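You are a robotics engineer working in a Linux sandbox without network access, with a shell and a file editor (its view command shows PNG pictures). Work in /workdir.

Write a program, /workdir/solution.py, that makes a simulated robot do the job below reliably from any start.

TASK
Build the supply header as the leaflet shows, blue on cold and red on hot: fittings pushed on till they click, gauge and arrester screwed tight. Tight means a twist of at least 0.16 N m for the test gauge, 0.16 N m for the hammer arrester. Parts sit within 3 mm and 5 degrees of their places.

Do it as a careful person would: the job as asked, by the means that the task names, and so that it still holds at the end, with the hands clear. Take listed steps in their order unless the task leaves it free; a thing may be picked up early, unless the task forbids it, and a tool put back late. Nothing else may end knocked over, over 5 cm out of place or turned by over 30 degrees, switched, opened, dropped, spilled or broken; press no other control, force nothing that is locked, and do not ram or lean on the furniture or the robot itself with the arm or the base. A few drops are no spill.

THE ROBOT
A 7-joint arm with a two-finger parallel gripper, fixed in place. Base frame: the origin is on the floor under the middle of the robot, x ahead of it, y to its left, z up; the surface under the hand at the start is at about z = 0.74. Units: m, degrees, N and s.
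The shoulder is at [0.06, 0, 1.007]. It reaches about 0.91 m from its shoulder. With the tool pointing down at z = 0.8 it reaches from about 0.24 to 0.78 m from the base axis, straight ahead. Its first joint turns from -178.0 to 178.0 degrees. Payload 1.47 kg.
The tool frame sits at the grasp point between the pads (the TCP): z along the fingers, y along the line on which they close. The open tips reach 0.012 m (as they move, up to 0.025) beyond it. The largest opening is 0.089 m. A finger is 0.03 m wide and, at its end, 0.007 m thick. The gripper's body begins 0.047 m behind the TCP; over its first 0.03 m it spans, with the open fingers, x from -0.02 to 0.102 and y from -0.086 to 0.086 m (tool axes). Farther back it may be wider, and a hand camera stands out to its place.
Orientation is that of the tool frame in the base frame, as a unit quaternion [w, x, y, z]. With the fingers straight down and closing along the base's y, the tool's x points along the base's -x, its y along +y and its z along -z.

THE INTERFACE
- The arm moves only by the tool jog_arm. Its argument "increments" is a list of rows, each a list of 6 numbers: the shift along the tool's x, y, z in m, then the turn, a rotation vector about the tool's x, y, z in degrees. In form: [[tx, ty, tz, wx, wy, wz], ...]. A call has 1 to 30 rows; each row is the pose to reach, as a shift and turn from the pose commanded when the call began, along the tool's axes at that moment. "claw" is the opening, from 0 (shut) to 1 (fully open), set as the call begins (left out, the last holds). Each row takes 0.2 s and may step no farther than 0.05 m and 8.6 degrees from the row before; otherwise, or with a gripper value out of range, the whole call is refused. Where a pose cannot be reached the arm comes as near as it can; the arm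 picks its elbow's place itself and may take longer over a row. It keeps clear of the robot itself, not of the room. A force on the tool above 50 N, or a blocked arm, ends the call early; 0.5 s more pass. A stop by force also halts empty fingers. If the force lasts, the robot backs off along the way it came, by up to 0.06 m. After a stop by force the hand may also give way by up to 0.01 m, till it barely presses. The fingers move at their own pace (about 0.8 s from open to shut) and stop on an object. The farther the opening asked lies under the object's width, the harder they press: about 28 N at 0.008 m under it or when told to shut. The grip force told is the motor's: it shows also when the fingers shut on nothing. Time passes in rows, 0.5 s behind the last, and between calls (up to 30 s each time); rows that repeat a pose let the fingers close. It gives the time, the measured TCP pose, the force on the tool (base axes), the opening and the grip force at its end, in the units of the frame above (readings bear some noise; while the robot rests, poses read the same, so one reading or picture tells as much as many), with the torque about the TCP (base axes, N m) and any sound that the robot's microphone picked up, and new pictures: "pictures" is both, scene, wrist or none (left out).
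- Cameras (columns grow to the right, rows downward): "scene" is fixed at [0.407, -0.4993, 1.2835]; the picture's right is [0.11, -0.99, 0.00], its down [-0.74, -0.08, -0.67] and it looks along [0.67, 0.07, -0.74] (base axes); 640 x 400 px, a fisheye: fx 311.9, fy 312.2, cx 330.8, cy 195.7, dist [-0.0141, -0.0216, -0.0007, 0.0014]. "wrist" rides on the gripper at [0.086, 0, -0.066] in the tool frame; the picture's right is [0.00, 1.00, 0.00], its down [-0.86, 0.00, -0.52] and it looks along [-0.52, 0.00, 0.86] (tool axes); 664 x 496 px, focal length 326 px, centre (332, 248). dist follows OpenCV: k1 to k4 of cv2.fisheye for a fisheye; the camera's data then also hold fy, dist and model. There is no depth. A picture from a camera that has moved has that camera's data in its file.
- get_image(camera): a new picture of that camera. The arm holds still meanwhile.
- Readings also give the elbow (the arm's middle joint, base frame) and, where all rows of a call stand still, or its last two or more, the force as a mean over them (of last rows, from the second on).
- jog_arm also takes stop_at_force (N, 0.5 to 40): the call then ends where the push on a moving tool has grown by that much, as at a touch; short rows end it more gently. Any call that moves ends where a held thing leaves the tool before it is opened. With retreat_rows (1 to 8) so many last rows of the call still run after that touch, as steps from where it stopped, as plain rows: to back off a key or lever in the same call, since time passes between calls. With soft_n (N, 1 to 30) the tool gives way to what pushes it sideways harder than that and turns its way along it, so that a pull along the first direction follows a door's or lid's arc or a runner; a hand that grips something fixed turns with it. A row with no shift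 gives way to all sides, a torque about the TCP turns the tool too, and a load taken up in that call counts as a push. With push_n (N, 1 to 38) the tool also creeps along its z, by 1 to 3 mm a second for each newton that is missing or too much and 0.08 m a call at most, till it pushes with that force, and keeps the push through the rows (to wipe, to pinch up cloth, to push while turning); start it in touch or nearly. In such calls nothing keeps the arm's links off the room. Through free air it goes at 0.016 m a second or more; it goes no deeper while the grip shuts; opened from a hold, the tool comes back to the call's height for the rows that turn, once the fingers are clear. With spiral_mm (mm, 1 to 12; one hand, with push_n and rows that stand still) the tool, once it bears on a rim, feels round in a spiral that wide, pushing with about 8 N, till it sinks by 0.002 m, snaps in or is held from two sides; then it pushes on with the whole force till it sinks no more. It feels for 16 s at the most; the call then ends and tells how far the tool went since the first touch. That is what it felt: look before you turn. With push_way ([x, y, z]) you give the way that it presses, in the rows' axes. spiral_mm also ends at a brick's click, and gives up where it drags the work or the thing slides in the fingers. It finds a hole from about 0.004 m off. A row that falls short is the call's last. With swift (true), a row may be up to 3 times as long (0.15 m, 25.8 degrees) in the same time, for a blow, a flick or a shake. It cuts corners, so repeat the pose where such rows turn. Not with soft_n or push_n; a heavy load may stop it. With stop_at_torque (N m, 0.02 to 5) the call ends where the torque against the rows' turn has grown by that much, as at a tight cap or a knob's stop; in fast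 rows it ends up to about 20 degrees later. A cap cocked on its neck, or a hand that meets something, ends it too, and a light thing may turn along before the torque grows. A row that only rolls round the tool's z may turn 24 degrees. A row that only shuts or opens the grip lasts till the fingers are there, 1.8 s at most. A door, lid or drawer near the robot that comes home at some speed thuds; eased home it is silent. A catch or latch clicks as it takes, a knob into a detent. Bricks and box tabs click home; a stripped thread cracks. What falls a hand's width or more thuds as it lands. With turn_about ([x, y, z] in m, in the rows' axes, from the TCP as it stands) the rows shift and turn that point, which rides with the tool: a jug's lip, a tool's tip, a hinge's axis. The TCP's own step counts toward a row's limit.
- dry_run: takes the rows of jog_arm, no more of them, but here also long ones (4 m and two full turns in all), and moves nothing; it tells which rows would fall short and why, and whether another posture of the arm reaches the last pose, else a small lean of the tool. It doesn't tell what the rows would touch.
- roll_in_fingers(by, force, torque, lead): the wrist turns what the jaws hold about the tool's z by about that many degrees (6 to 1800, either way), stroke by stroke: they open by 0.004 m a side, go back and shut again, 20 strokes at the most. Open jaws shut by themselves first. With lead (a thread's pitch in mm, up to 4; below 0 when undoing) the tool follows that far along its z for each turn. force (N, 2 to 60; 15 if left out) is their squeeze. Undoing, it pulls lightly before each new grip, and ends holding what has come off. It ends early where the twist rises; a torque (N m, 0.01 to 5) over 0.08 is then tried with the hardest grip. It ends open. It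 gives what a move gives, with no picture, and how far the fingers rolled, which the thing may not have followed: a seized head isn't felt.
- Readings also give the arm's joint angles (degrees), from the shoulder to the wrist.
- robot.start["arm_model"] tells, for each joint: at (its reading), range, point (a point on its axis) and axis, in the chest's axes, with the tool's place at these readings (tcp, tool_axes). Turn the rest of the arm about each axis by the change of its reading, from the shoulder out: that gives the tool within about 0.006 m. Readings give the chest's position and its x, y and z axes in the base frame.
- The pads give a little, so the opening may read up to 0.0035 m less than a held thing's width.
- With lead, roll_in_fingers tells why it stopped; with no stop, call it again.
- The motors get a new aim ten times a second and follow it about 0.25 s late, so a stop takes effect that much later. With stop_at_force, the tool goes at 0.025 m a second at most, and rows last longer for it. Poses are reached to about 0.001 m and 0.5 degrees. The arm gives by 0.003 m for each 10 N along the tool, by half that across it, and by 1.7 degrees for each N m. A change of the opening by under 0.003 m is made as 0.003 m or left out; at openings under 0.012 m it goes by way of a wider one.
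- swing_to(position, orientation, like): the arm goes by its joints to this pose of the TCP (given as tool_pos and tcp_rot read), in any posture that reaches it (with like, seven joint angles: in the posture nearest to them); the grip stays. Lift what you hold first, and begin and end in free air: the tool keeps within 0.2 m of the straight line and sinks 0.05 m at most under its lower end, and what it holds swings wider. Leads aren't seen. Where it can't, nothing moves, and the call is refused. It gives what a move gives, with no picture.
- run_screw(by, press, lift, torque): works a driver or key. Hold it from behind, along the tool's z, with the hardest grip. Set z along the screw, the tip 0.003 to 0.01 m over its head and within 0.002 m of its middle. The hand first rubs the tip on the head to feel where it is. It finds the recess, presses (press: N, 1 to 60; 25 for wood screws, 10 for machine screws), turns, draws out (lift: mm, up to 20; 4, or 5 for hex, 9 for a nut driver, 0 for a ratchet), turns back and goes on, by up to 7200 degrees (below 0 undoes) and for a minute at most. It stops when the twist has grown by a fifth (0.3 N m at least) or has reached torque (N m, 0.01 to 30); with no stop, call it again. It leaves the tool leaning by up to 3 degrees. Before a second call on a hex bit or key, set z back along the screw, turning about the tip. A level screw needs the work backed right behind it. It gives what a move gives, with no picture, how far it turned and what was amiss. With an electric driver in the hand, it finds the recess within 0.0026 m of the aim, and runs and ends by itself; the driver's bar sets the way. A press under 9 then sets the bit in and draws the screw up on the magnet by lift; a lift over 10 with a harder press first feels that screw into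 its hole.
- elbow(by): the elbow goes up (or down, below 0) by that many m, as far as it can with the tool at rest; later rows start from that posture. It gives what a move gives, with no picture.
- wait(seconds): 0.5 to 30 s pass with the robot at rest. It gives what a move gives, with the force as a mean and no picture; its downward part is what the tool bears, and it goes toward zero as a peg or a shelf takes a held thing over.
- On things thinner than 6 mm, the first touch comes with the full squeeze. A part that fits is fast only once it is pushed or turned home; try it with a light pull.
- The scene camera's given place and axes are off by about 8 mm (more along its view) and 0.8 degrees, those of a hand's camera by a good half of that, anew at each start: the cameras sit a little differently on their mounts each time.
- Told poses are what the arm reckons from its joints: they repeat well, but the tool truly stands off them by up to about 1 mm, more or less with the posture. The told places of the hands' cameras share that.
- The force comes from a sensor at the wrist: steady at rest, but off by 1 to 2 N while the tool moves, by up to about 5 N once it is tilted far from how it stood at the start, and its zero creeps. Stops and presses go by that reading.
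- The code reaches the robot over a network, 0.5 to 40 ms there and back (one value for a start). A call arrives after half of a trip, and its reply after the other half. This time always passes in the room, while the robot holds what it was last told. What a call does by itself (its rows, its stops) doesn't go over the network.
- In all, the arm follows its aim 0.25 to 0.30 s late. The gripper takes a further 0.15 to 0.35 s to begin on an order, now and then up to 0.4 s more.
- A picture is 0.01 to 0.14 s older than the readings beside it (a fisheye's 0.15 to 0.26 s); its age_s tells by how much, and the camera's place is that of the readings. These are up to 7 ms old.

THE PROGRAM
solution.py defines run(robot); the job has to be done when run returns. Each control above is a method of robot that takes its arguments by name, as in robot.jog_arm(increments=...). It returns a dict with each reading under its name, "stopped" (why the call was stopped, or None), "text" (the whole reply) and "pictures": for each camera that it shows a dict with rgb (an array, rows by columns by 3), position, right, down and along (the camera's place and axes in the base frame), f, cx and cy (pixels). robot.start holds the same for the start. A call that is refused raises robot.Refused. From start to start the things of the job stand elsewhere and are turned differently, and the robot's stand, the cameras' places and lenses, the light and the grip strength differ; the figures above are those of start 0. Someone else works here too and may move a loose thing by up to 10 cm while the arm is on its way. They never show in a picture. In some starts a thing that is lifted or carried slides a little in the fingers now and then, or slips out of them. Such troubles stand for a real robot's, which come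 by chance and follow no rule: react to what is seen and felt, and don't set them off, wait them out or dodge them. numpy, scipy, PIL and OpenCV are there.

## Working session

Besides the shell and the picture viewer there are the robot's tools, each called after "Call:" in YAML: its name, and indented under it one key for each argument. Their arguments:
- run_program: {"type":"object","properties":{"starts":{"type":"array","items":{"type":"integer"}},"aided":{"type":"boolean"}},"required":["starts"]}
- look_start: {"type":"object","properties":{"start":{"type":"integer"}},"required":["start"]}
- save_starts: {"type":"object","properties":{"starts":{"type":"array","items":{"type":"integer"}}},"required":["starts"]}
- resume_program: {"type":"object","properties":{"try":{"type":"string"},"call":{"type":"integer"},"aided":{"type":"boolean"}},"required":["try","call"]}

Start 0 reads:
t: 0.0
tool_pos: [0.4255, -0.1053, 1.071]
tcp_rot: [0.0, 0.0, 1.0, 0.0]
wrist_force: [0.0, 0.0, 0.0]
ft_torque: [0.0, 0.0, 0.0]
opening: 0.0887
grasp_force: 0.1
joint angles: [-97.1, -46.0, 54.4, 116.3, 35.9, 93.9, 129.8]
elbow: [0.1259, 0.1829, 1.232]
chest position: [-0.0, 0.0001, 1.007]
chest axes: [[1.0, 0.0, 0.0], [0.0, 1.0, 0.0], [0.0, 0.0, 1.0]]
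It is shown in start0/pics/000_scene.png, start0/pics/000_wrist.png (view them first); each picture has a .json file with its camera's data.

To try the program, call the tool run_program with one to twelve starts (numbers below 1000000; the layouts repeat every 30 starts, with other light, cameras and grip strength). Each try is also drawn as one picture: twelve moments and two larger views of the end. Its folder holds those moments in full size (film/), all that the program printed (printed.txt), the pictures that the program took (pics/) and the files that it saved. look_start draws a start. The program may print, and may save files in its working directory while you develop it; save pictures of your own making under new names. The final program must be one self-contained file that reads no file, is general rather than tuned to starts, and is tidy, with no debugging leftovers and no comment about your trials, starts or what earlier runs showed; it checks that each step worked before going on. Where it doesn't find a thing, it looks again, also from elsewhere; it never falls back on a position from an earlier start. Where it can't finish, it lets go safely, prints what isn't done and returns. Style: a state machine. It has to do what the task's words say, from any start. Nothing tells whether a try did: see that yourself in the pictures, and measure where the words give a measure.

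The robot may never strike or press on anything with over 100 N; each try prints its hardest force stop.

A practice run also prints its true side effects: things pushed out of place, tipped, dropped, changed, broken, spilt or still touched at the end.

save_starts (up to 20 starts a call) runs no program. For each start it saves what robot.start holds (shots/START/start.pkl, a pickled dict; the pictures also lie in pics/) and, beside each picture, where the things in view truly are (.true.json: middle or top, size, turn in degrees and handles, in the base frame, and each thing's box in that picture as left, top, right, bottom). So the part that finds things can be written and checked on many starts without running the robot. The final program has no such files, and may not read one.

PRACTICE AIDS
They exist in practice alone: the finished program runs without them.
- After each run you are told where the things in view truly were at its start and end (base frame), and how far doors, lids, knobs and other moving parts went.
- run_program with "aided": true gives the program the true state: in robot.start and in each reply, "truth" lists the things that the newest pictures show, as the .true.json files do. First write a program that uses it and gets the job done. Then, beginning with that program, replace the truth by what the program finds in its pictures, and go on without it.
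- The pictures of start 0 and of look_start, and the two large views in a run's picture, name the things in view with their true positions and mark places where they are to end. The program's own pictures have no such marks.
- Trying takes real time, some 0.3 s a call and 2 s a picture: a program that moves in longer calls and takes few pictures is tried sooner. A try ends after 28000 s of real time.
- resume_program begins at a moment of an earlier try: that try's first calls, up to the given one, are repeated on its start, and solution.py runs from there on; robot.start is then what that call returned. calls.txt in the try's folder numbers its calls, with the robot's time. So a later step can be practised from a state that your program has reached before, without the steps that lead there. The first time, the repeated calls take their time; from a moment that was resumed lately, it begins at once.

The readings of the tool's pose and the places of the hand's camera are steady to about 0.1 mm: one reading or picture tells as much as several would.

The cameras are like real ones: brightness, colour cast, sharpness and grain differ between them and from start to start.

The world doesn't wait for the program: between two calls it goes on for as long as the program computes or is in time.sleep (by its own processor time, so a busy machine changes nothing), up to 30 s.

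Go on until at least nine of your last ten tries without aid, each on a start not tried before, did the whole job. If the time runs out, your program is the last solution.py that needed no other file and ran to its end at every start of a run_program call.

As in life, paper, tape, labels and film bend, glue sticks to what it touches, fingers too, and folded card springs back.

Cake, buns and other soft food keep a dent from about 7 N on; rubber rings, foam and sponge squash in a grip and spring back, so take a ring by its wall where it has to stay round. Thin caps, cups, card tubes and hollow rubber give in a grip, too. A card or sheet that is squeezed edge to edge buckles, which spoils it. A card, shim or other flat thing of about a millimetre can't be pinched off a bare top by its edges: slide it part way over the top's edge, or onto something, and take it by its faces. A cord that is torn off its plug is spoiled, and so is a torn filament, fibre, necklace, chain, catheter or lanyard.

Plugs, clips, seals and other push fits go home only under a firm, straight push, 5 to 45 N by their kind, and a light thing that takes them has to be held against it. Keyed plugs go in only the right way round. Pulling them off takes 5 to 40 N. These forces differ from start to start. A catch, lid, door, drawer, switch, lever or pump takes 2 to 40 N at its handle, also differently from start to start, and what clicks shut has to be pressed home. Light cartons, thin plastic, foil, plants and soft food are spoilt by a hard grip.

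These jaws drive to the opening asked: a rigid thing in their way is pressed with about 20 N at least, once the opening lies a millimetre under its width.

```bash
cd /workdir; ls -laR . | head -60; cat start0/pics/*.json
```

```text
.:
total 16
drwxr-xr-x  4 agent agent 4096 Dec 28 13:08 .
drwxr-xr-x 22 root  root  4096 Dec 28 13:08 ..
drwxr-xr-x  2 agent agent 4096 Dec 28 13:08 pics
drwxr-xr-x  3 agent agent 4096 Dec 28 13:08 start0

./pics:
total 8
drwxr-xr-x 2 agent agent 4096 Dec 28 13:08 .
drwxr-xr-x 4 agent agent 4096 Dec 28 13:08 ..

./start0:
total 12
drwxr-xr-x 3 agent agent 4096 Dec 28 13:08 .
drwxr-xr-x 4 agent agent 4096 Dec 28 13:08 ..
drwxr-xr-x 2 agent agent 4096 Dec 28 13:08 pics

./start0/pics:
total 772
drwxr-xr-x 2 agent agent   4096 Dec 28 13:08 .
drwxr-xr-x 3 agent agent   4096 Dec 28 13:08 ..
-rw-r--r-- 1 agent agent    276 Jan  1  1970 000_scene.json
-rw-r--r-- 1 agent agent 380384 Jan  1  1970 000_scene.png
-rw-r--r-- 1 agent agent    193 Jan  1  1970 000_wrist.json
-rw-r--r-- 1 agent agent 392981 Jan  1  1970 000_wrist.png
{"position": [0.407, -0.4993, 1.2835], "right": [0.1116, -0.9938, 0.0], "down": [-0.7381, -0.0829, -0.6696], "along": [0.6654, 0.0747, -0.7428], "f": 311.9, "cx": 330.8, "cy": 195.7, "fy": 312.2, "dist": [-0.0141, -0.0216, -0.0007, 0.0014], "model": "fisheye", "age_s": 0.161}{"position": [0.339, -0.1055, 1.1366], "right": [-0.0011, 1.0, 0.0013], "down": [0.857, 0.0002, 0.5153], "along": [0.5153, 0.0017, -0.857], "f": 326.5, "cx": 332.0, "cy": 248.0, "age_s": 0.022}
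```

View /workdir/start0/pics/000_scene.png

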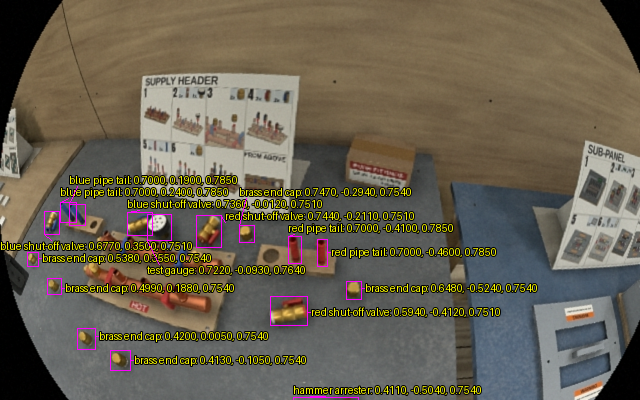

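View /workdir/start0/pics/000_wrist.png

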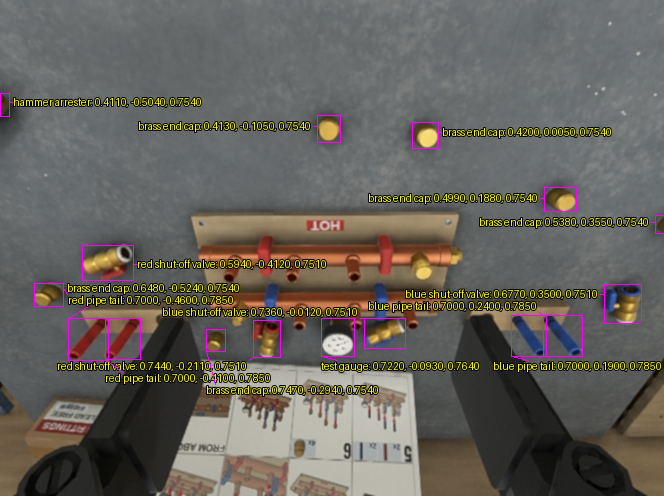

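Call:
save_starts:
  starts: [0,1,2,3,4,5,6,7,8,9,10,11,12,13,14,15,16,17,18,19]

```text
shots/0: start.pkl, pics/000_scene.true.json, pics/000_wrist.true.json
shots/1: start.pkl, pics/000_scene.true.json, pics/000_wrist.true.json
shots/2: start.pkl, pics/000_scene.true.json, pics/000_wrist.true.json
shots/3: start.pkl, pics/000_scene.true.json, pics/000_wrist.true.json
shots/4: start.pkl, pics/000_scene.true.json, pics/000_wrist.true.json
shots/5: start.pkl, pics/000_scene.true.json, pics/000_wrist.true.json
shots/6: start.pkl, pics/000_scene.true.json, pics/000_wrist.true.json
shots/7: start.pkl, pics/000_scene.true.json, pics/000_wrist.true.json
shots/8: start.pkl, pics/000_scene.true.json, pics/000_wrist.true.json
shots/9: start.pkl, pics/000_scene.true.json, pics/000_wrist.true.json
shots/10: start.pkl, pics/000_scene.true.json, pics/000_wrist.true.json
shots/11: start.pkl, pics/000_scene.true.json, pics/000_wrist.true.json
shots/12: start.pkl, pics/000_scene.true.json, pics/000_wrist.true.json
shots/13: start.pkl, pics/000_scene.true.json, pics/000_wrist.true.json
shots/14: start.pkl, pics/000_scene.true.json, pics/000_wrist.true.json
shots/15: start.pkl, pics/000_scene.true.json, pics/000_wrist.true.json
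shots/16: start.pkl, pics/000_scene.true.json, pics/000_wrist.true.json
shots/17: start.pkl, pics/000_scene.true.json, pics/000_wrist.true.json
shots/18: start.pkl, pics/000_scene.true.json, pics/000_wrist.true.json
shots/19: start.pkl, pics/000_scene.true.json, pics/000_wrist.true.json
```

Call:
look_start:
  start: 1

```text
t: 0.0
tool_pos: [0.4213, -0.1912, 1.0147]
tcp_rot: [0.0, 0.0, 1.0, 0.0]
wrist_force: [0.0, 0.0, 0.0]
ft_torque: [0.0, 0.0, 0.0]
opening: 0.0888
grasp_force: 0.0
joint angles: [-44.2, -13.7, 14.8, 122.9, 3.6, 70.4, 149.0]
elbow: [0.0551, 0.024, 1.304]
chest position: [-0.0002, -0.0, 1.007]
chest axes: [[1.0, 0.0, 0.0], [0.0, 1.0, 0.0], [0.0, 0.0, 1.0]]
pictures: runs/002_start1/pics/000_scene.png, runs/002_start1/pics/000_wrist.png
```

```bash
cd /workdir; nproc; free -g; python3 -V; python3 -c "
import numpy, scipy, cv2, PIL; print(numpy.__version__, scipy.__version__, cv2.__version__, PIL.__version__)"; pip list 2>/dev/null; which gcc g++ cc clang
```

```text
2
               total        used        free      shared  buff/cache   available
Mem:               3           0           3           0           0           3
Swap:              0           0           0
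Python 3.13.15
2.3.5 1.16.1 4.12.0 12.3.0which: no gcc in (/usr/local/sbin:/usr/local/bin:/usr/sbin:/usr/bin:/sbin:/bin)
which: no g++ in (/usr/local/sbin:/usr/local/bin:/usr/sbin:/usr/bin:/sbin:/bin)
which: no cc in (/usr/local/sbin:/usr/local/bin:/usr/sbin:/usr/bin:/sbin:/bin)
which: no clang in (/usr/local/sbin:/usr/local/bin:/usr/sbin:/usr/bin:/sbin:/bin)
```

```bash
cd /workdir; ls -R shots/0 runs; cat shots/0/pics/000_wrist.true.json; echo; cat shots/0/pics/000_scene.true.json; python3 -c "
import pickle
d=pickle.load(open('shots/0/start.pkl','rb'))
for k,v in d.items():
    if k=='pictures':
        for c,p in v.items(): print(c,{a:(b if a!='rgb' else b.shape) for a,b in p.items()})
    else: print(k,':',v)
"
```

```text
runs:
002_start1

runs/002_start1:
pics

runs/002_start1/pics:
000_scene.json
000_scene.png
000_wrist.json
000_wrist.png

shots/0:
pics
start.pkl

shots/0/pics:
000_scene.json
000_scene.png
000_scene.true.json
000_wrist.json
000_wrist.png
000_wrist.true.json
{"time_s": 0.0, "things": [{"name": "blue shut-off valve", "centre": [0.736, -0.012, 0.751], "size": [0.026, 0.04, 0.062], "yaw": 30.0, "tilt": 90, "foot_top_z": [0.735, 0.768], "box": [364, 318, 405, 348]}, {"name": "blue pipe tail", "centre": [0.7, 0.24, 0.785], "size": [0.016, 0.016, 0.08], "yaw": -90.0, "tilt": 0, "foot_top_z": [0.745, 0.825], "box": [543, 315, 582, 356]}, {"name": "brass end cap", "centre": [0.42, 0.005, 0.754], "size": [0.026, 0.026, 0.028], "yaw": -61.0, "tilt": 0, "foot_top_z": [0.74, 0.768], "box": [412, 122, 438, 148]}, {"name": "blue shut-off valve", "centre": [0.677, 0.35, 0.751], "size": [0.026, 0.04, 0.062], "yaw": -73.0, "tilt": 90, "foot_top_z": [0.735, 0.768], "box": [604, 284, 641, 323]}, {"name": "blue pipe tail", "centre": [0.7, 0.19, 0.785], "size": [0.016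, 0.016, 0.08], "yaw": -90.0, "tilt": 0, "foot_top_z": [0.745, 0.825], "box": [511, 315, 546, 356]}, {"name": "brass end cap", "centre": [0.499, 0.188, 0.754], "size": [0.026, 0.026, 0.028], "yaw": -77.0, "tilt": 0, "foot_top_z": [0.74, 0.768], "box": [544, 187, 576, 211]}, {"name": "brass end cap", "centre": [0.538, 0.355, 0.754], "size": [0.026, 0.026, 0.028], "yaw": 24.0, "tilt": 0, "foot_top_z": [0.74, 0.768], "box": [655, 215, 664, 233]}, {"name": "test gauge", "centre": [0.722, -0.093, 0.764], "size": [0.05, 0.05, 0.048], "yaw": -108.0, "tilt": 0, "foot_top_z": [0.74, 0.788], "box": [321, 318, 354, 356]}, {"name": "red shut-off valve", "centre": [0.744, -0.211, 0.751], "size": [0.026, 0.04, 0.062], "yaw": -104.0, "tilt": 90, "foot_top_z": [0.735, 0.768], "box": [253, 320, 280, 357]}, {"name": "red pipe tail", "centre": [0.7, -0.46, 0.785], "size": [0.016, 0.016, 0.08], "yaw": -90.0, "tilt": 0, "foot_top_z": [0.745, 0.825], "box": [68, 318, 108, 360]}, {"name": "brass end cap", "centre": [0.413, -0.105, 0.754], "size": [0.026, 0.026, 0.028], "yaw": -75.0, "tilt": 0, "foot_top_z": [0.74, 0.768], "box": [317, 115, 340, 142]}, {"name": "red shut-off valve", "centre": [0.594, -0.412, 0.751], "size": [0.026, 0.04, 0.062], "yaw": 21.0, "tilt": 90, "foot_top_z": [0.735, 0.768], "box": [82, 245, 133, 280]}, {"name": "red pipe tail", "centre": [0.7, -0.41, 0.785], "size": [0.016, 0.016, 0.08], "yaw": -90.0, "tilt": 0, "foot_top_z": [0.745, 0.825], "box": [105, 318, 140, 359]}, {"name": "brass end cap", "centre": [0.648, -0.524, 0.754], "size": [0.026, 0.026, 0.028], "yaw": 95.0, "tilt": 0, "foot_top_z": [0.74, 0.768], "box": [34, 283, 63, 306]}, {"name": "brass end cap", "centre": [0.747, -0.294, 0.754], "size": [0.026, 0.026, 0.028], "yaw": 60.0, "tilt": 0, "foot_top_z": [0.74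, 0.768], "box": [206, 329, 225, 351]}, {"name": "hammer arrester", "centre": [0.411, -0.504, 0.754], "size": [0.029, 0.029, 0.102], "yaw": 40.0, "tilt": 90, "foot_top_z": [0.74, 0.769], "box": [0, 93, 9, 116]}]}
{"time_s": 0.0, "things": [{"name": "blue shut-off valve", "centre": [0.736, -0.012, 0.751], "size": [0.026, 0.04, 0.062], "yaw": 30.0, "tilt": 90, "foot_top_z": [0.735, 0.768], "box": [127, 212, 152, 235]}, {"name": "blue pipe tail", "centre": [0.7, 0.24, 0.785], "size": [0.016, 0.016, 0.08], "yaw": -90.0, "tilt": 0, "foot_top_z": [0.745, 0.825], "box": [60, 202, 76, 222]}, {"name": "brass end cap", "centre": [0.42, 0.005, 0.754], "size": [0.026, 0.026, 0.028], "yaw": -61.0, "tilt": 0, "foot_top_z": [0.74, 0.768], "box": [77, 328, 95, 349]}, {"name": "blue shut-off valve", "centre": [0.677, 0.35, 0.751], "size": [0.026, 0.04, 0.062], "yaw": -73.0, "tilt": 90, "foot_top_z": [0.735, 0.768], "box": [44, 211, 59, 234]}, {"name": "blue pipe tail", "centre": [0.7, 0.19, 0.785], "size": [0.016, 0.016, 0.08], "yaw": -90.0, "tilt": 0, "foot_top_z": [0.745, 0.825], "box": [69, 204, 85, 225]}, {"name": "brass end cap", "centre": [0.499, 0.188, 0.754], "size": [0.026, 0.026, 0.028], "yaw": -77.0, "tilt": 0, "foot_top_z": [0.74, 0.768], "box": [47, 278, 61, 294]}, {"name": "brass end cap", "centre": [0.538, 0.355, 0.754], "size": [0.026, 0.026, 0.028], "yaw": 24.0, "tilt": 0, "foot_top_z": [0.74, 0.768], "box": [27, 252, 38, 266]}, {"name": "test gauge", "centre": [0.722, -0.093, 0.764], "size": [0.05, 0.05, 0.048], "yaw": -108.0, "tilt": 0, "foot_top_z": [0.74, 0.788], "box": [147, 214, 171, 240]}, {"name": "red shut-off valve", "centre": [0.744, -0.211, 0.751], "size": [0.026, 0.04, 0.062], "yaw": -104.0, "tilt": 90, "foot_top_z": [0.735, 0.768], "box": [196, 215, 221, 247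]}, {"name": "red pipe tail", "centre": [0.7, -0.46, 0.785], "size": [0.016, 0.016, 0.08], "yaw": -90.0, "tilt": 0, "foot_top_z": [0.745, 0.825], "box": [317, 239, 327, 266]}, {"name": "brass end cap", "centre": [0.413, -0.105, 0.754], "size": [0.026, 0.026, 0.028], "yaw": -75.0, "tilt": 0, "foot_top_z": [0.74, 0.768], "box": [110, 350, 130, 370]}, {"name": "red shut-off valve", "centre": [0.594, -0.412, 0.751], "size": [0.026, 0.04, 0.062], "yaw": 21.0, "tilt": 90, "foot_top_z": [0.735, 0.768], "box": [270, 296, 307, 325]}, {"name": "red pipe tail", "centre": [0.7, -0.41, 0.785], "size": [0.016, 0.016, 0.08], "yaw": -90.0, "tilt": 0, "foot_top_z": [0.745, 0.825], "box": [288, 236, 301, 263]}, {"name": "brass end cap", "centre": [0.648, -0.524, 0.754], "size": [0.026, 0.026, 0.028], "yaw": 95.0, "tilt": 0, "foot_top_z": [0.74, 0.768], "box": [346, 281, 361, 299]}, {"name": "brass end cap", "centre": [0.747, -0.294, 0.754], "size": [0.026, 0.026, 0.028], "yaw": 60.0, "tilt": 0, "foot_top_z": [0.74, 0.768], "box": [239, 225, 254, 242]}, {"name": "hammer arrester", "centre": [0.411, -0.504, 0.754], "size": [0.029, 0.029, 0.102], "yaw": 40.0, "tilt": 90, "foot_top_z": [0.74, 0.769], "box": [293, 397, 358, 440]}]}stopped : None
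text : t: 0.0
tool_pos: [0.4255, -0.1053, 1.071]
tcp_rot: [0.0, 0.0, 1.0, 0.0]
wrist_force: [0.0, 0.0, 0.0]
ft_torque: [0.0, 0.0, 0.0]
opening: 0.0887
grasp_force: 0.1
joint angles: [-97.1, -46.0, 54.4, 116.3, 35.9, 93.9, 129.8]
elbow: [0.1259, 0.1829, 1.232]
chest position: [-0.0, 0.0001, 1.007]
chest axes: [[1.0, 0.0, 0.0], [0.0, 1.0, 0.0], [0.0, 0.0, 1.0]]
t : 0.0
tool_pos : [0.4255, -0.1053, 1.071]
tcp_rot : [0.0, 0.0, 1.0, 0.0]
wrist_force : [0.0, 0.0, 0.0]
ft_torque : [0.0, 0.0, 0.0]
opening : 0.0887
grasp_force : 0.1
joint angles : [-97.1, -46.0, 54.4, 116.3, 35.9, 93.9, 129.8]
elbow : [0.1259, 0.1829, 1.232]
chest position : [-0.0, 0.0001, 1.007]
chest axes : [[1.0, 0.0, 0.0], [0.0, 1.0, 0.0], [0.0, 0.0, 1.0]]
scene {'position': array([ 0.407 , -0.4993,  1.2835]), 'right': array([ 0.1116, -0.9938,  0.    ]), 'down': array([-0.7381, -0.0829, -0.6696]), 'along': array([ 0.6654,  0.0747, -0.7428]), 'f': 311.9, 'cx': 330.8, 'cy': 195.7, 'fy': 312.2, 'dist': array([-0.0141, -0.0216, -0.0007,  0.0014]), 'model': 'fisheye', 'age_s': 0.161, 'rgb': (400, 640, 3)}
wrist {'position': array([ 0.339 , -0.1055,  1.1366]), 'right': array([-0.0011,  1.    ,  0.0013]), 'down': array([8.570e-01, 2.000e-04, 5.153e-01]), 'along': array([ 0.5153,  0.0017, -0.857 ]), 'f': 326.5, 'cx': 332.0, 'cy': 248.0, 'age_s': 0.022, 'rgb': (496, 664, 3)}
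arm_model : {'at': [-97.08, -46.03, 54.42, 116.34, 35.93, 93.9, 129.8], 'range': [[-175.0, 175.0], [-116.0, 118.0], [-175.0, 175.0], [-3.0, 181.0], [-175.0, 175.0], [-95.0, 178.0], [-175.0, 175.0]], 'point': [[0.06, 0.0, 0.0], [0.06, 0.0, 0.0], [0.086, 0.2093, 0.2034], [0.1257, 0.1829, 0.2254], [0.3769, -0.047, 0.311], [0.3769, -0.047, 0.311], [0.4256, -0.1053, 0.214]], 'axis': [[0.0, 0.0, 1.0], [0.9924, -0.1233, 0.0], [0.0887, 0.7142, 0.6943], [0.647, 0.4887, -0.5853], [0.6393, -0.766, 0.0671], [0.7677, 0.6408, 0.0002], [-0.0004, 0.0008, -1.0]], 'slides': [False, False, False, False, False, False, False], 'tcp': [0.4255, -0.1052, 0.0642], 'tool_axes': [[-1.0, -0.0008, 0.0004], [-0.0008, 1.0, 0.0008], [-0.0004, 0.0008, -1.0]]}
```

View /workdir/runs/002_start1/pics/000_scene.png

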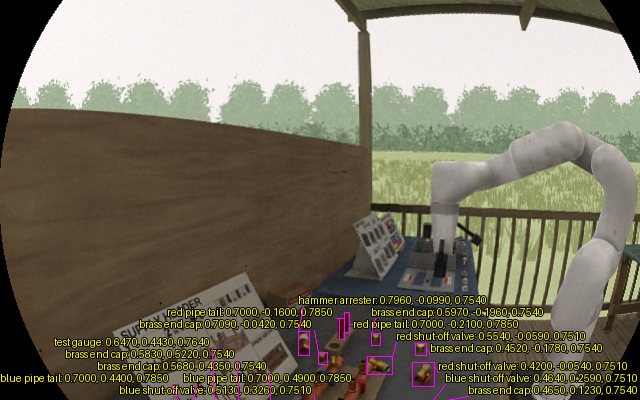

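View /workdir/runs/002_start1/pics/000_wrist.png

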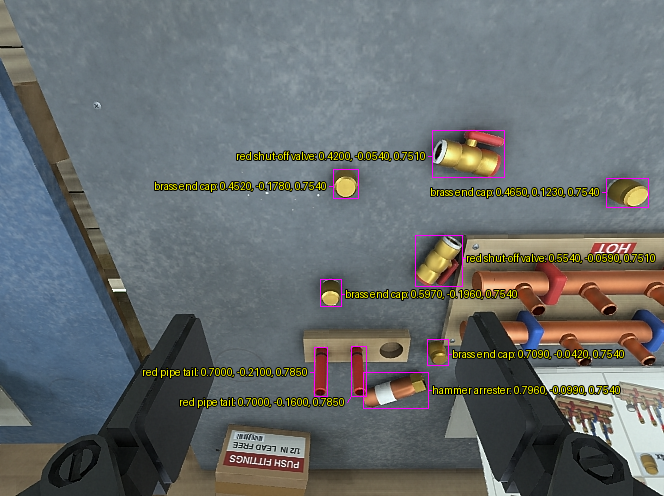

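```bash
cd /workdir; mkdir -p tmp; cat > montage.py <<'E'
import sys, cv2, numpy as np
def montage(files, out, cols=2, scale=1.0):
    ims=[cv2.imread(f) for f in files]
    ims=[cv2.resize(i,None,fx=scale,fy=scale,interpolation=cv2.INTER_AREA if scale<1 else cv2.INTER_CUBIC) for i in ims]
    h=max(i.shape[0] for i in ims); w=max(i.shape[1] for i in ims)
    rows=(len(ims)+cols-1)//cols
    M=np.zeros((rows*h,cols*w,3),np.uint8)
    for k,i in enumerate(ims):
        r,c=divmod(k,cols); M[r*h:r*h+i.shape[0],c*w:c*w+i.shape[1]]=i
        cv2.putText(M,'/'.join(files[k].split('/')[-3:]),(c*w+3,r*h+12),0,0.4,(0,255,255),1)
    cv2.imwrite(out,M)
if __name__=='__main__':
    montage(sys.argv[4:],sys.argv[1],int(sys.argv[2]),float(sys.argv[3]))
E
python3 montage.py tmp/m1.png 3 1 shots/{0,1,2,3,4,5,6,7,8}/pics/000_wrist.png;python3 montage.py tmp/m2.png 3 1 shots/{0,1,2,3,4,5,6,7,8}/pics/000_scene.png
```

```text
(no output)
```

View /workdir/tmp/m1.png

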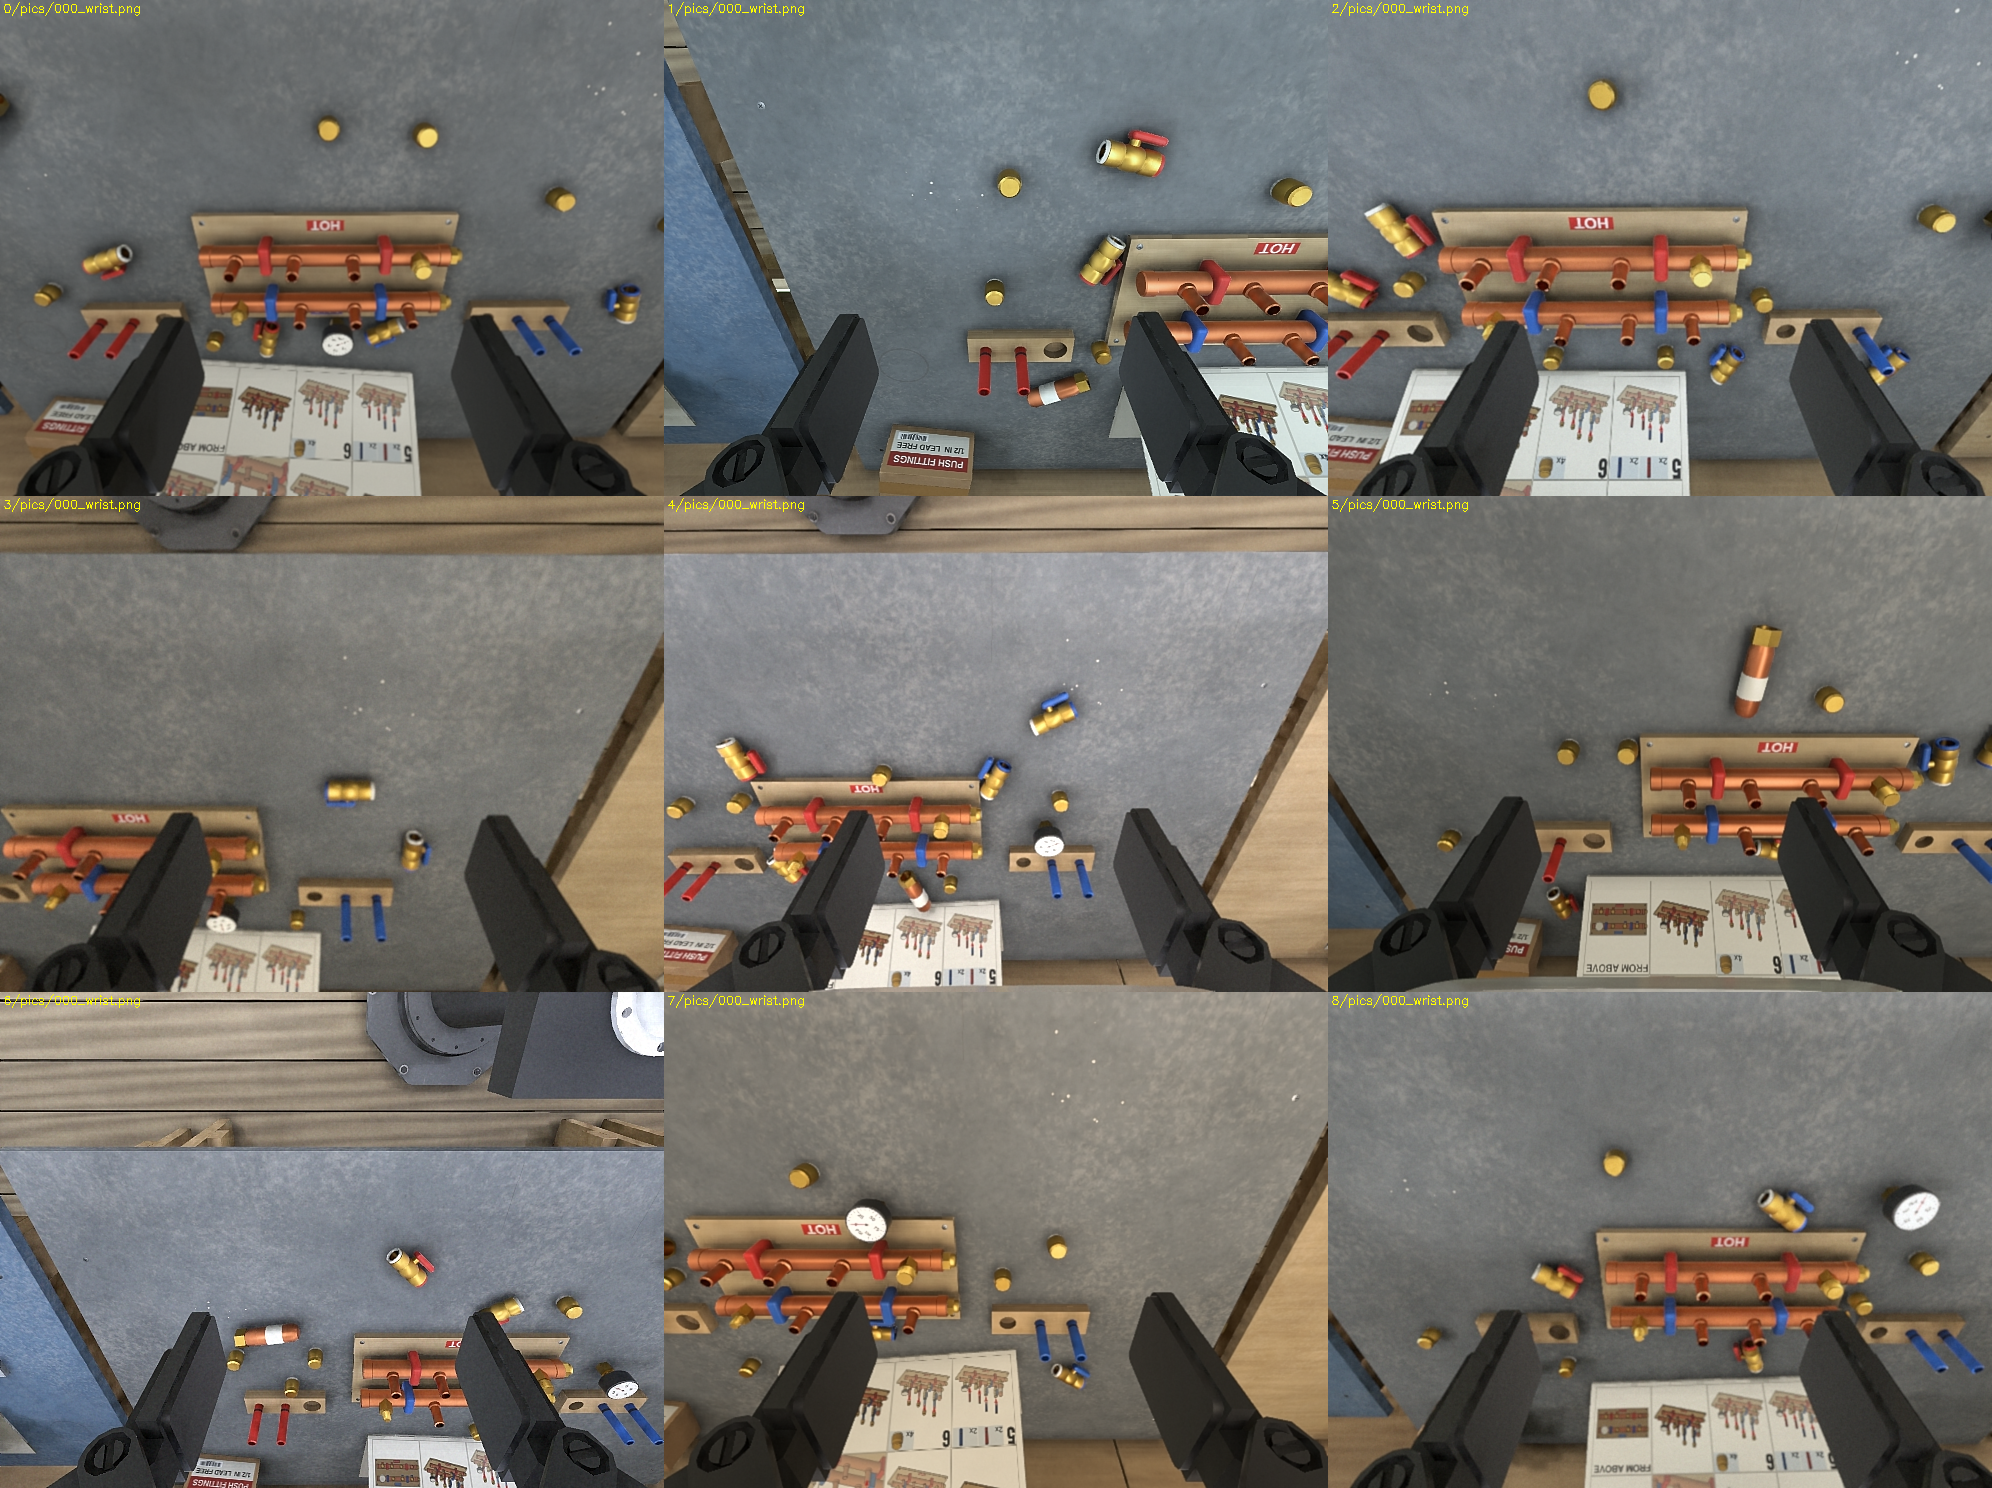

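View /workdir/tmp/m2.png

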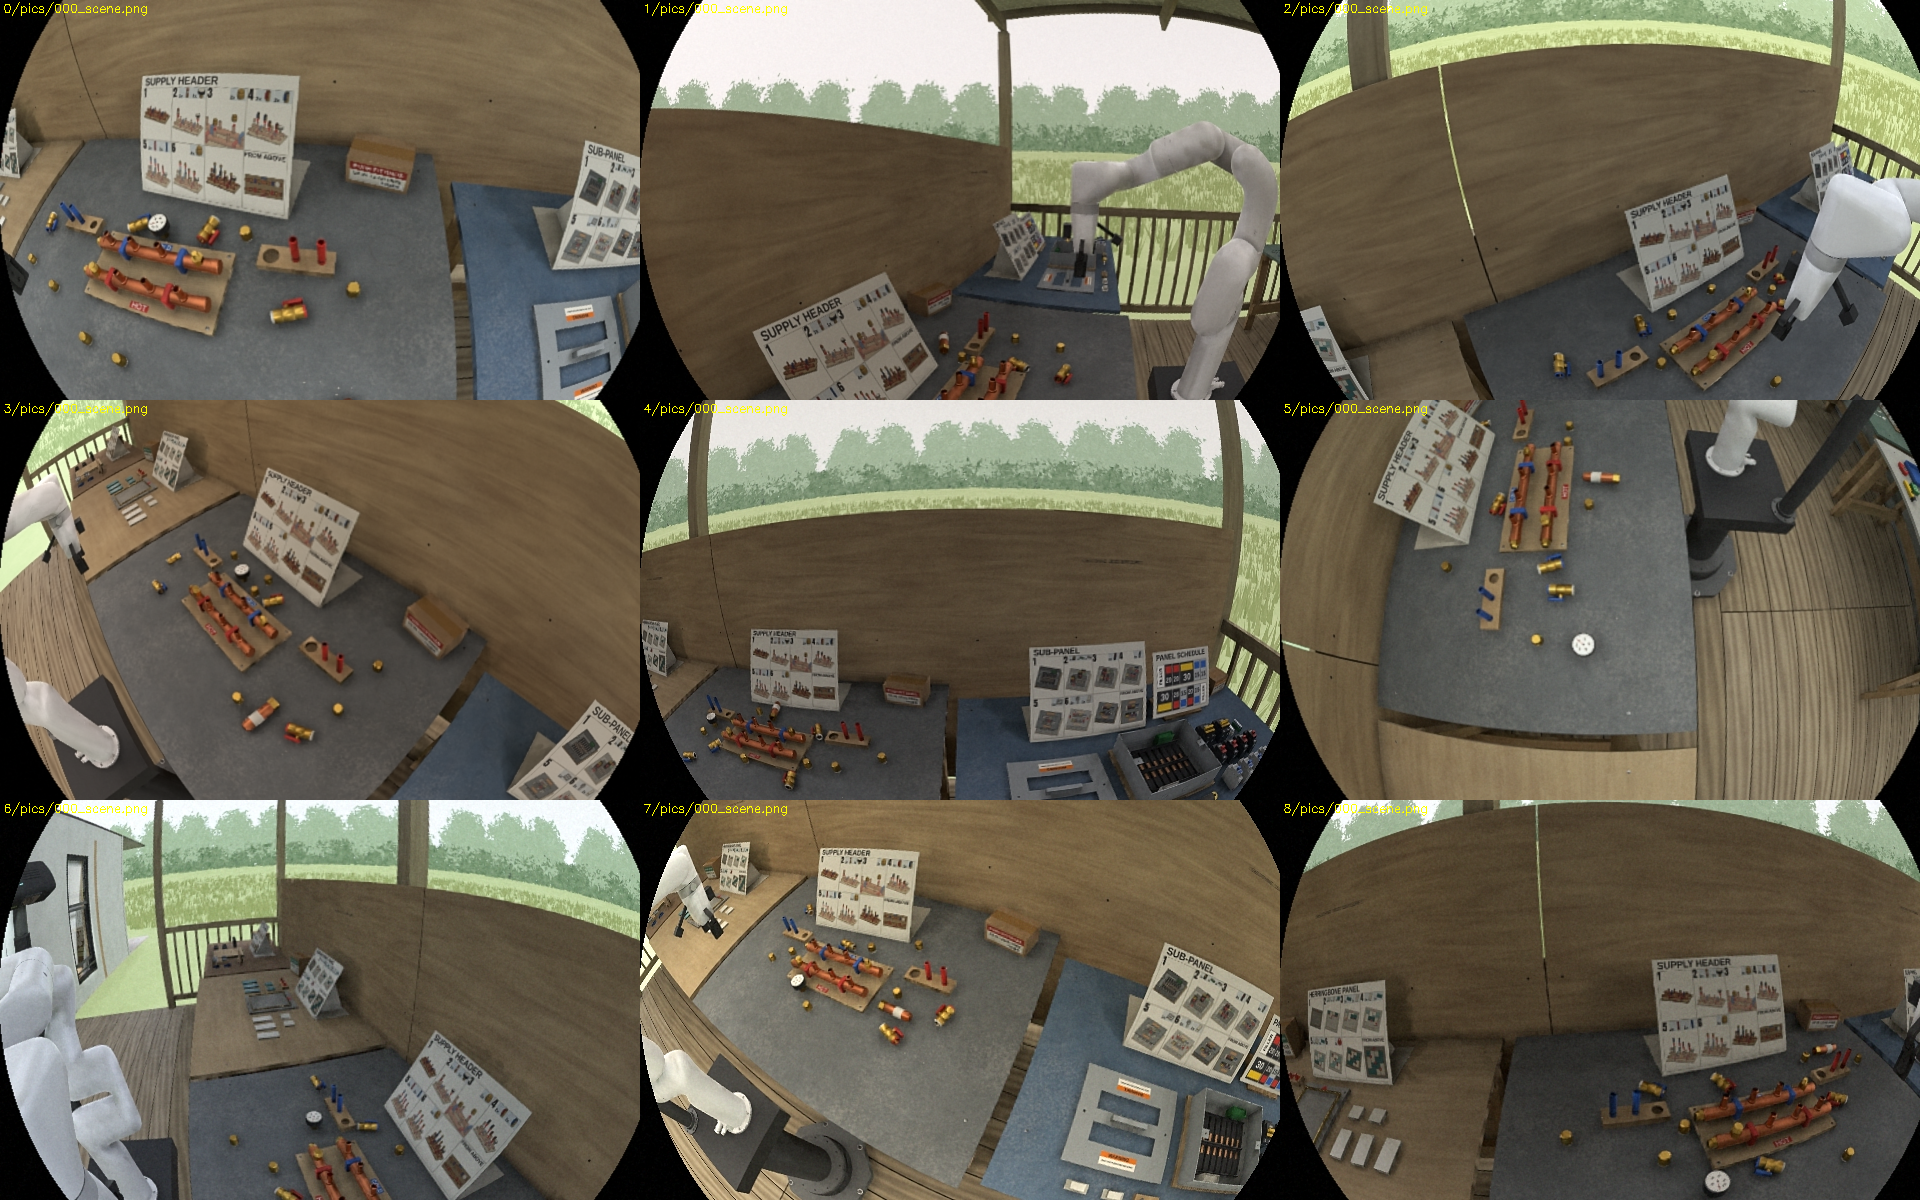

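Call:
save_starts:
  starts: [20,21,22,23,24,25,26,27,28,29]

```text
shots/20: start.pkl, pics/000_scene.true.json, pics/000_wrist.true.json
shots/21: start.pkl, pics/000_scene.true.json, pics/000_wrist.true.json
shots/22: start.pkl, pics/000_scene.true.json, pics/000_wrist.true.json
shots/23: start.pkl, pics/000_scene.true.json, pics/000_wrist.true.json
shots/24: start.pkl, pics/000_scene.true.json, pics/000_wrist.true.json
shots/25: start.pkl, pics/000_scene.true.json, pics/000_wrist.true.json
shots/26: start.pkl, pics/000_scene.true.json, pics/000_wrist.true.json
shots/27: start.pkl, pics/000_scene.true.json, pics/000_wrist.true.json
shots/28: start.pkl, pics/000_scene.true.json, pics/000_wrist.true.json
shots/29: start.pkl, pics/000_scene.true.json, pics/000_wrist.true.json
```

```bash
cd /workdir; cat > dump.py <<'E'
import json,pickle
import numpy as np
for s in range(30):
    d=pickle.load(open(f'shots/{s}/start.pkl','rb'))
    th={}
    for c in ('scene','wrist'):
        for t in json.load(open(f'shots/{s}/pics/000_{c}.true.json'))['things']:
            th[(t['name'],tuple(t['centre']))]=t
    w=d['pictures']['wrist']
    from scipy.spatial.transform import Rotation as R
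    q=d['tcp_rot']; Rm=R.from_quat([q[1],q[2],q[3],q[0]]).as_matrix()
    cp=Rm.T@(w['position']-np.array(d['tool_pos'])); al=Rm.T@w['along']
    print(s,d['tool_pos'],d['tcp_rot'],d['chest position'],'f',w['f'],w['rgb'].shape[:2],cp.round(3),al.round(2),'dist' in w,len(th))
    o=''
    for k in sorted(th):
        t=th[k]
        n=''.join(x[0] for x in t['name'].split())
        o+=f" {n}({t['centre'][0]:.2f},{t['centre'][1]:.2f},{t['centre'][2]:.3f},t{t['tilt']})"
    if s<8: print('    ',o)
E
python3 dump.py
```

```text
0 [0.4255, -0.1053, 1.071] [0.0, 0.0, 1.0, 0.0] [-0.0, 0.0001, 1.007] f 326.5 (496, 664) [ 0.086 -0.    -0.066] [-0.52  0.    0.86] False 16
      bpt(0.70,0.19,0.785,t0) bpt(0.70,0.24,0.785,t0) bsv(0.68,0.35,0.751,t90) bsv(0.74,-0.01,0.751,t90) bec(0.41,-0.10,0.754,t0) bec(0.42,0.01,0.754,t0) bec(0.50,0.19,0.754,t0) bec(0.54,0.35,0.754,t0) bec(0.65,-0.52,0.754,t0) bec(0.75,-0.29,0.754,t0) ha(0.41,-0.50,0.754,t90) rpt(0.70,-0.46,0.785,t0) rpt(0.70,-0.41,0.785,t0) rsv(0.59,-0.41,0.751,t90) rsv(0.74,-0.21,0.751,t90) tg(0.72,-0.09,0.764,t0)
1 [0.4213, -0.1912, 1.0147] [0.0, 0.0, 1.0, 0.0] [-0.0002, -0.0, 1.007] f 326.5 (496, 664) [ 0.086  0.    -0.065] [-0.52 -0.    0.86] False 16
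      bpt(0.70,0.44,0.785,t0) bpt(0.70,0.49,0.785,t0) bsv(0.46,0.26,0.751,t90) bsv(0.51,0.33,0.751,t90) bec(0.45,-0.18,0.754,t0) bec(0.47,0.12,0.754,t0) bec(0.57,0.43,0.754,t0) bec(0.58,0.52,0.754,t0) bec(0.60,-0.20,0.754,t0) bec(0.71,-0.04,0.754,t0) ha(0.80,-0.10,0.754,t90) rpt(0.70,-0.21,0.785,t0) rpt(0.70,-0.16,0.785,t0) rsv(0.42,-0.05,0.751,t90) rsv(0.55,-0.06,0.751,t90) tg(0.65,0.44,0.764,t0)
2 [0.4577, 0.0675, 1.0174] [0.0, -0.001, 1.0, -0.001] [-0.0002, 0.0002, 1.0071] f 326.5 (496, 664) [ 0.086  0.    -0.065] [-0.52  0.    0.86] False 15
      bpt(0.70,0.29,0.785,t0) bpt(0.70,0.34,0.785,t0) bsv(0.77,0.16,0.751,t90) bsv(0.78,0.41,0.751,t90) bec(0.40,0.01,0.754,t0) bec(0.53,0.38,0.754,t0) bec(0.62,-0.24,0.754,t0) bec(0.65,0.20,0.754,t0) bec(0.75,-0.09,0.754,t0) bec(0.75,0.08,0.754,t0) rpt(0.70,-0.36,0.785,t0) rpt(0.70,-0.31,0.785,t0) rsv(0.54,-0.23,0.751,t90) rsv(0.62,-0.33,0.751,t90) tg(0.54,0.46,0.764,t0)
3 [0.2987, 0.3723, 1.0162] [0.0, -0.001, 1.0, 0.0] [0.0001, -0.0001, 1.0068] f 326.5 (496, 664) [ 0.086 -0.    -0.066] [-0.52 -0.    0.86] False 16
      bpt(0.70,0.39,0.785,t0) bpt(0.70,0.44,0.785,t0) bsv(0.49,0.39,0.751,t90) bsv(0.60,0.49,0.751,t90) bec(0.47,-0.14,0.754,t0) bec(0.62,-0.33,0.754,t0) bec(0.72,0.11,0.754,t0) bec(0.77,0.31,0.754,t0) bec(0.78,-0.32,0.754,t0) bec(0.78,0.12,0.754,t0) ha(0.48,-0.21,0.754,t90) rpt(0.70,-0.26,0.785,t0) rpt(0.70,-0.21,0.785,t0) rsv(0.52,-0.31,0.751,t90) rsv(0.74,0.04,0.751,t90) tg(0.73,0.19,0.764,t0)
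4 [0.3616, 0.3914, 1.0793] [0.0, 0.001, 1.0, 0.001] [-0.0001, -0.0001, 1.0071] f 326.5 (496, 664) [ 0.087  0.    -0.066] [-0.52 -0.    0.86] False 16
      bpt(0.75,0.49,0.785,t0) bpt(0.75,0.54,0.785,t0) bsv(0.46,0.47,0.751,t90) bsv(0.57,0.39,0.751,t90) bec(0.56,0.22,0.754,t0) bec(0.61,-0.02,0.754,t0) bec(0.61,0.49,0.754,t0) bec(0.62,-0.11,0.754,t0) bec(0.68,-0.24,0.754,t0) bec(0.81,0.30,0.754,t0) ha(0.84,0.23,0.754,t90) rpt(0.75,-0.16,0.785,t0) rpt(0.75,-0.11,0.785,t0) rsv(0.53,0.02,0.751,t90) rsv(0.76,0.01,0.751,t90) tg(0.68,0.48,0.764,t0)
5 [0.405, -0.0091, 1.0335] [0.0, 0.0, 1.0, 0.0] [-0.0002, -0.0001, 1.0069] f 326.5 (496, 664) [ 0.087  0.    -0.065] [-0.52 -0.    0.85] False 16
      bpt(0.70,0.44,0.785,t0) bpt(0.70,0.49,0.785,t0) bsv(0.53,0.43,0.751,t90) bsv(0.56,0.35,0.751,t90) bec(0.47,0.19,0.754,t0) bec(0.54,-0.05,0.754,t0) bec(0.54,-0.13,0.754,t0) bec(0.58,0.54,0.754,t0) bec(0.70,-0.33,0.754,t0) bec(0.85,0.35,0.754,t0) ha(0.44,0.10,0.754,t90) rpt(0.70,-0.21,0.785,t0) rpt(0.70,-0.16,0.785,t0) rsv(0.72,0.17,0.751,t90) rsv(0.86,-0.18,0.751,t90) tg(0.47,0.55,0.764,t0)
6 [0.2045, -0.3196, 1.0477] [0.001, 0.0, 1.0, 0.0] [-0.0001, -0.0002, 1.007] f 326.5 (496, 664) [ 0.086  0.    -0.065] [-0.52  0.    0.86] False 16
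      bpt(0.70,0.19,0.785,t0) bpt(0.70,0.24,0.785,t0) bsv(0.69,0.36,0.751,t90) bsv(0.76,0.10,0.751,t90) bec(0.36,0.16,0.754,t0) bec(0.45,0.04,0.754,t0) bec(0.57,-0.35,0.754,t0) bec(0.57,-0.49,0.754,t0) bec(0.65,-0.40,0.754,t0) bec(0.80,-0.03,0.754,t0) ha(0.51,-0.42,0.754,t90) rpt(0.70,-0.46,0.785,t0) rpt(0.70,-0.41,0.785,t0) rsv(0.38,-0.21,0.751,t90) rsv(0.47,-0.06,0.751,t90) tg(0.61,0.16,0.764,t0)
7 [0.4061, 0.2222, 1.0619] [0.001, 0.0, 1.0, 0.0] [-0.0001, -0.0, 1.0071] f 326.5 (496, 664) [ 0.087  0.    -0.065] [-0.52  0.    0.86] False 16
      bpt(0.70,0.29,0.785,t0) bpt(0.70,0.34,0.785,t0) bsv(0.72,0.03,0.752,t90) bsv(0.83,0.36,0.751,t90) bec(0.46,-0.01,0.754,t0) bec(0.56,0.30,0.754,t0) bec(0.62,-0.25,0.754,t0) bec(0.62,0.23,0.754,t0) bec(0.74,-0.06,0.754,t0) bec(0.81,-0.21,0.754,t0) ha(0.56,-0.28,0.754,t90) rpt(0.70,-0.36,0.785,t0) rpt(0.70,-0.31,0.785,t0) rsv(0.50,-0.30,0.751,t90) rsv(0.61,-0.40,0.751,t90) tg(0.51,0.07,0.764,t0)
8 [0.3919, 0.002, 1.0545] [0.0, 0.001, 1.0, 0.0] [0.0, 0.0002, 1.007] f 326.5 (496, 664) [ 0.087  0.    -0.065] [-0.52 -0.    0.86] False 16
9 [0.3786, 0.1006, 1.1138] [0.0, 0.0, 1.0, 0.0] [0.0002, 0.0001, 1.0067] f 326.5 (496, 664) [ 0.087 -0.    -0.065] [-0.52  0.    0.86] False 16
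10 [0.3899, 0.0381, 1.1092] [0.0, 0.0, 1.0, 0.0] [-0.0, 0.0001, 1.0069] f 326.5 (496, 664) [ 0.087 -0.    -0.065] [-0.52  0.    0.86] False 16
11 [0.4496, -0.0904, 1.032] [0.0, -0.001, 1.0, 0.0] [0.0001, -0.0002, 1.0069] f 326.5 (496, 664) [ 0.086 -0.    -0.065] [-0.52 -0.    0.86] False 16
12 [0.4598, 0.0534, 1.0455] [0.0, 0.0, 1.0, -0.001] [0.0002, 0.0003, 1.0069] f 326.5 (496, 664) [ 0.086 -0.    -0.065] [-0.52  0.    0.86] False 16
13 [0.4428, 0.283, 1.0257] [0.0, 0.0, 1.0, 0.0] [-0.0, -0.0002, 1.007] f 326.5 (496, 664) [ 0.086 -0.    -0.065] [-0.52  0.    0.86] False 16
14 [0.506, -0.0059, 1.01] [0.0, 0.0, 1.0, 0.0] [0.0, 0.0001, 1.0071] f 326.5 (496, 664) [ 0.087  0.    -0.065] [-0.52 -0.    0.86] False 16
15 [0.4112, 0.3403, 1.0831] [0.0, 0.001, 1.0, -0.001] [-0.0001, 0.0001, 1.007] f 326.5 (496, 664) [ 0.087 -0.    -0.066] [-0.52  0.    0.86] False 16
16 [0.5241, -0.0535, 1.0427] [0.0, 0.001, 1.0, 0.0] [-0.0001, -0.0001, 1.0069] f 326.5 (496, 664) [ 0.087  0.    -0.065] [-0.52  0.    0.86] False 16
17 [0.3399, 0.1441, 1.0485] [0.0, 0.0, 1.0, 0.0] [0.0001, 0.0, 1.0069] f 326.5 (496, 664) [ 0.086  0.    -0.065] [-0.52  0.    0.86] False 15
18 [0.4205, 0.2309, 1.0068] [0.0, 0.0, 1.0, 0.0] [0.0001, -0.0002, 1.0071] f 326.5 (496, 664) [ 0.086 -0.    -0.065] [-0.52  0.    0.86] False 16
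19 [0.4259, 0.3217, 1.04] [0.0, 0.001, 1.0, -0.001] [0.0001, -0.0, 1.0069] f 326.5 (496, 664) [ 0.086 -0.    -0.065] [-0.52  0.    0.86] False 16
20 [0.4601, -0.136, 1.0399] [-0.001, 0.0, 1.0, 0.001] [0.0002, 0.0, 1.0069] f 326.5 (496, 664) [ 0.086  0.    -0.065] [-0.52 -0.    0.86] False 16
21 [0.4779, 0.047, 1.0762] [0.0, 0.0, 1.0, 0.0] [-0.0, -0.0001, 1.0069] f 326.5 (496, 664) [ 0.087 -0.    -0.065] [-0.52  0.    0.86] False 16
22 [0.4739, -0.2469, 1.0111] [0.001, -0.001, 1.0, -0.001] [0.0002, 0.0001, 1.007] f 326.5 (496, 664) [ 0.086  0.    -0.065] [-0.52 -0.    0.85] False 16
23 [0.3862, -0.241, 1.1009] [0.0, -0.002, 1.0, 0.0] [-0.0, 0.0002, 1.0071] f 326.5 (496, 664) [ 0.087  0.    -0.065] [-0.52 -0.    0.86] False 16
24 [0.3581, -0.2931, 1.1165] [-0.001, 0.001, 1.0, 0.0] [-0.0002, 0.0, 1.007] f 326.5 (496, 664) [ 0.086 -0.    -0.065] [-0.52  0.    0.86] False 16
25 [0.4139, 0.2071, 1.0319] [0.0, 0.0, 1.0, 0.0] [0.0, -0.0, 1.0071] f 326.5 (496, 664) [ 0.086  0.    -0.065] [-0.52 -0.    0.86] False 16
26 [0.378, -0.267, 1.0936] [0.001, 0.0, 1.0, 0.0] [0.0001, 0.0001, 1.007] f 326.5 (496, 664) [ 0.086 -0.    -0.066] [-0.52  0.    0.86] False 16
27 [0.4366, -0.1525, 1.0927] [0.0, 0.0, 1.0, 0.001] [0.0001, -0.0, 1.0071] f 326.5 (496, 664) [ 0.086  0.    -0.065] [-0.52  0.    0.86] False 16
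28 [0.4115, 0.2115, 1.0246] [0.0, 0.0, 1.0, 0.0] [-0.0, 0.0001, 1.007] f 326.5 (496, 664) [ 0.086  0.    -0.066] [-0.52  0.    0.86] False 16
29 [0.4332, -0.1634, 1.0331] [0.0, 0.0, 1.0, 0.0] [-0.0001, 0.0001, 1.0071] f 326.5 (496, 664) [ 0.086  0.    -0.065] [-0.52  0.    0.86] False 16
```

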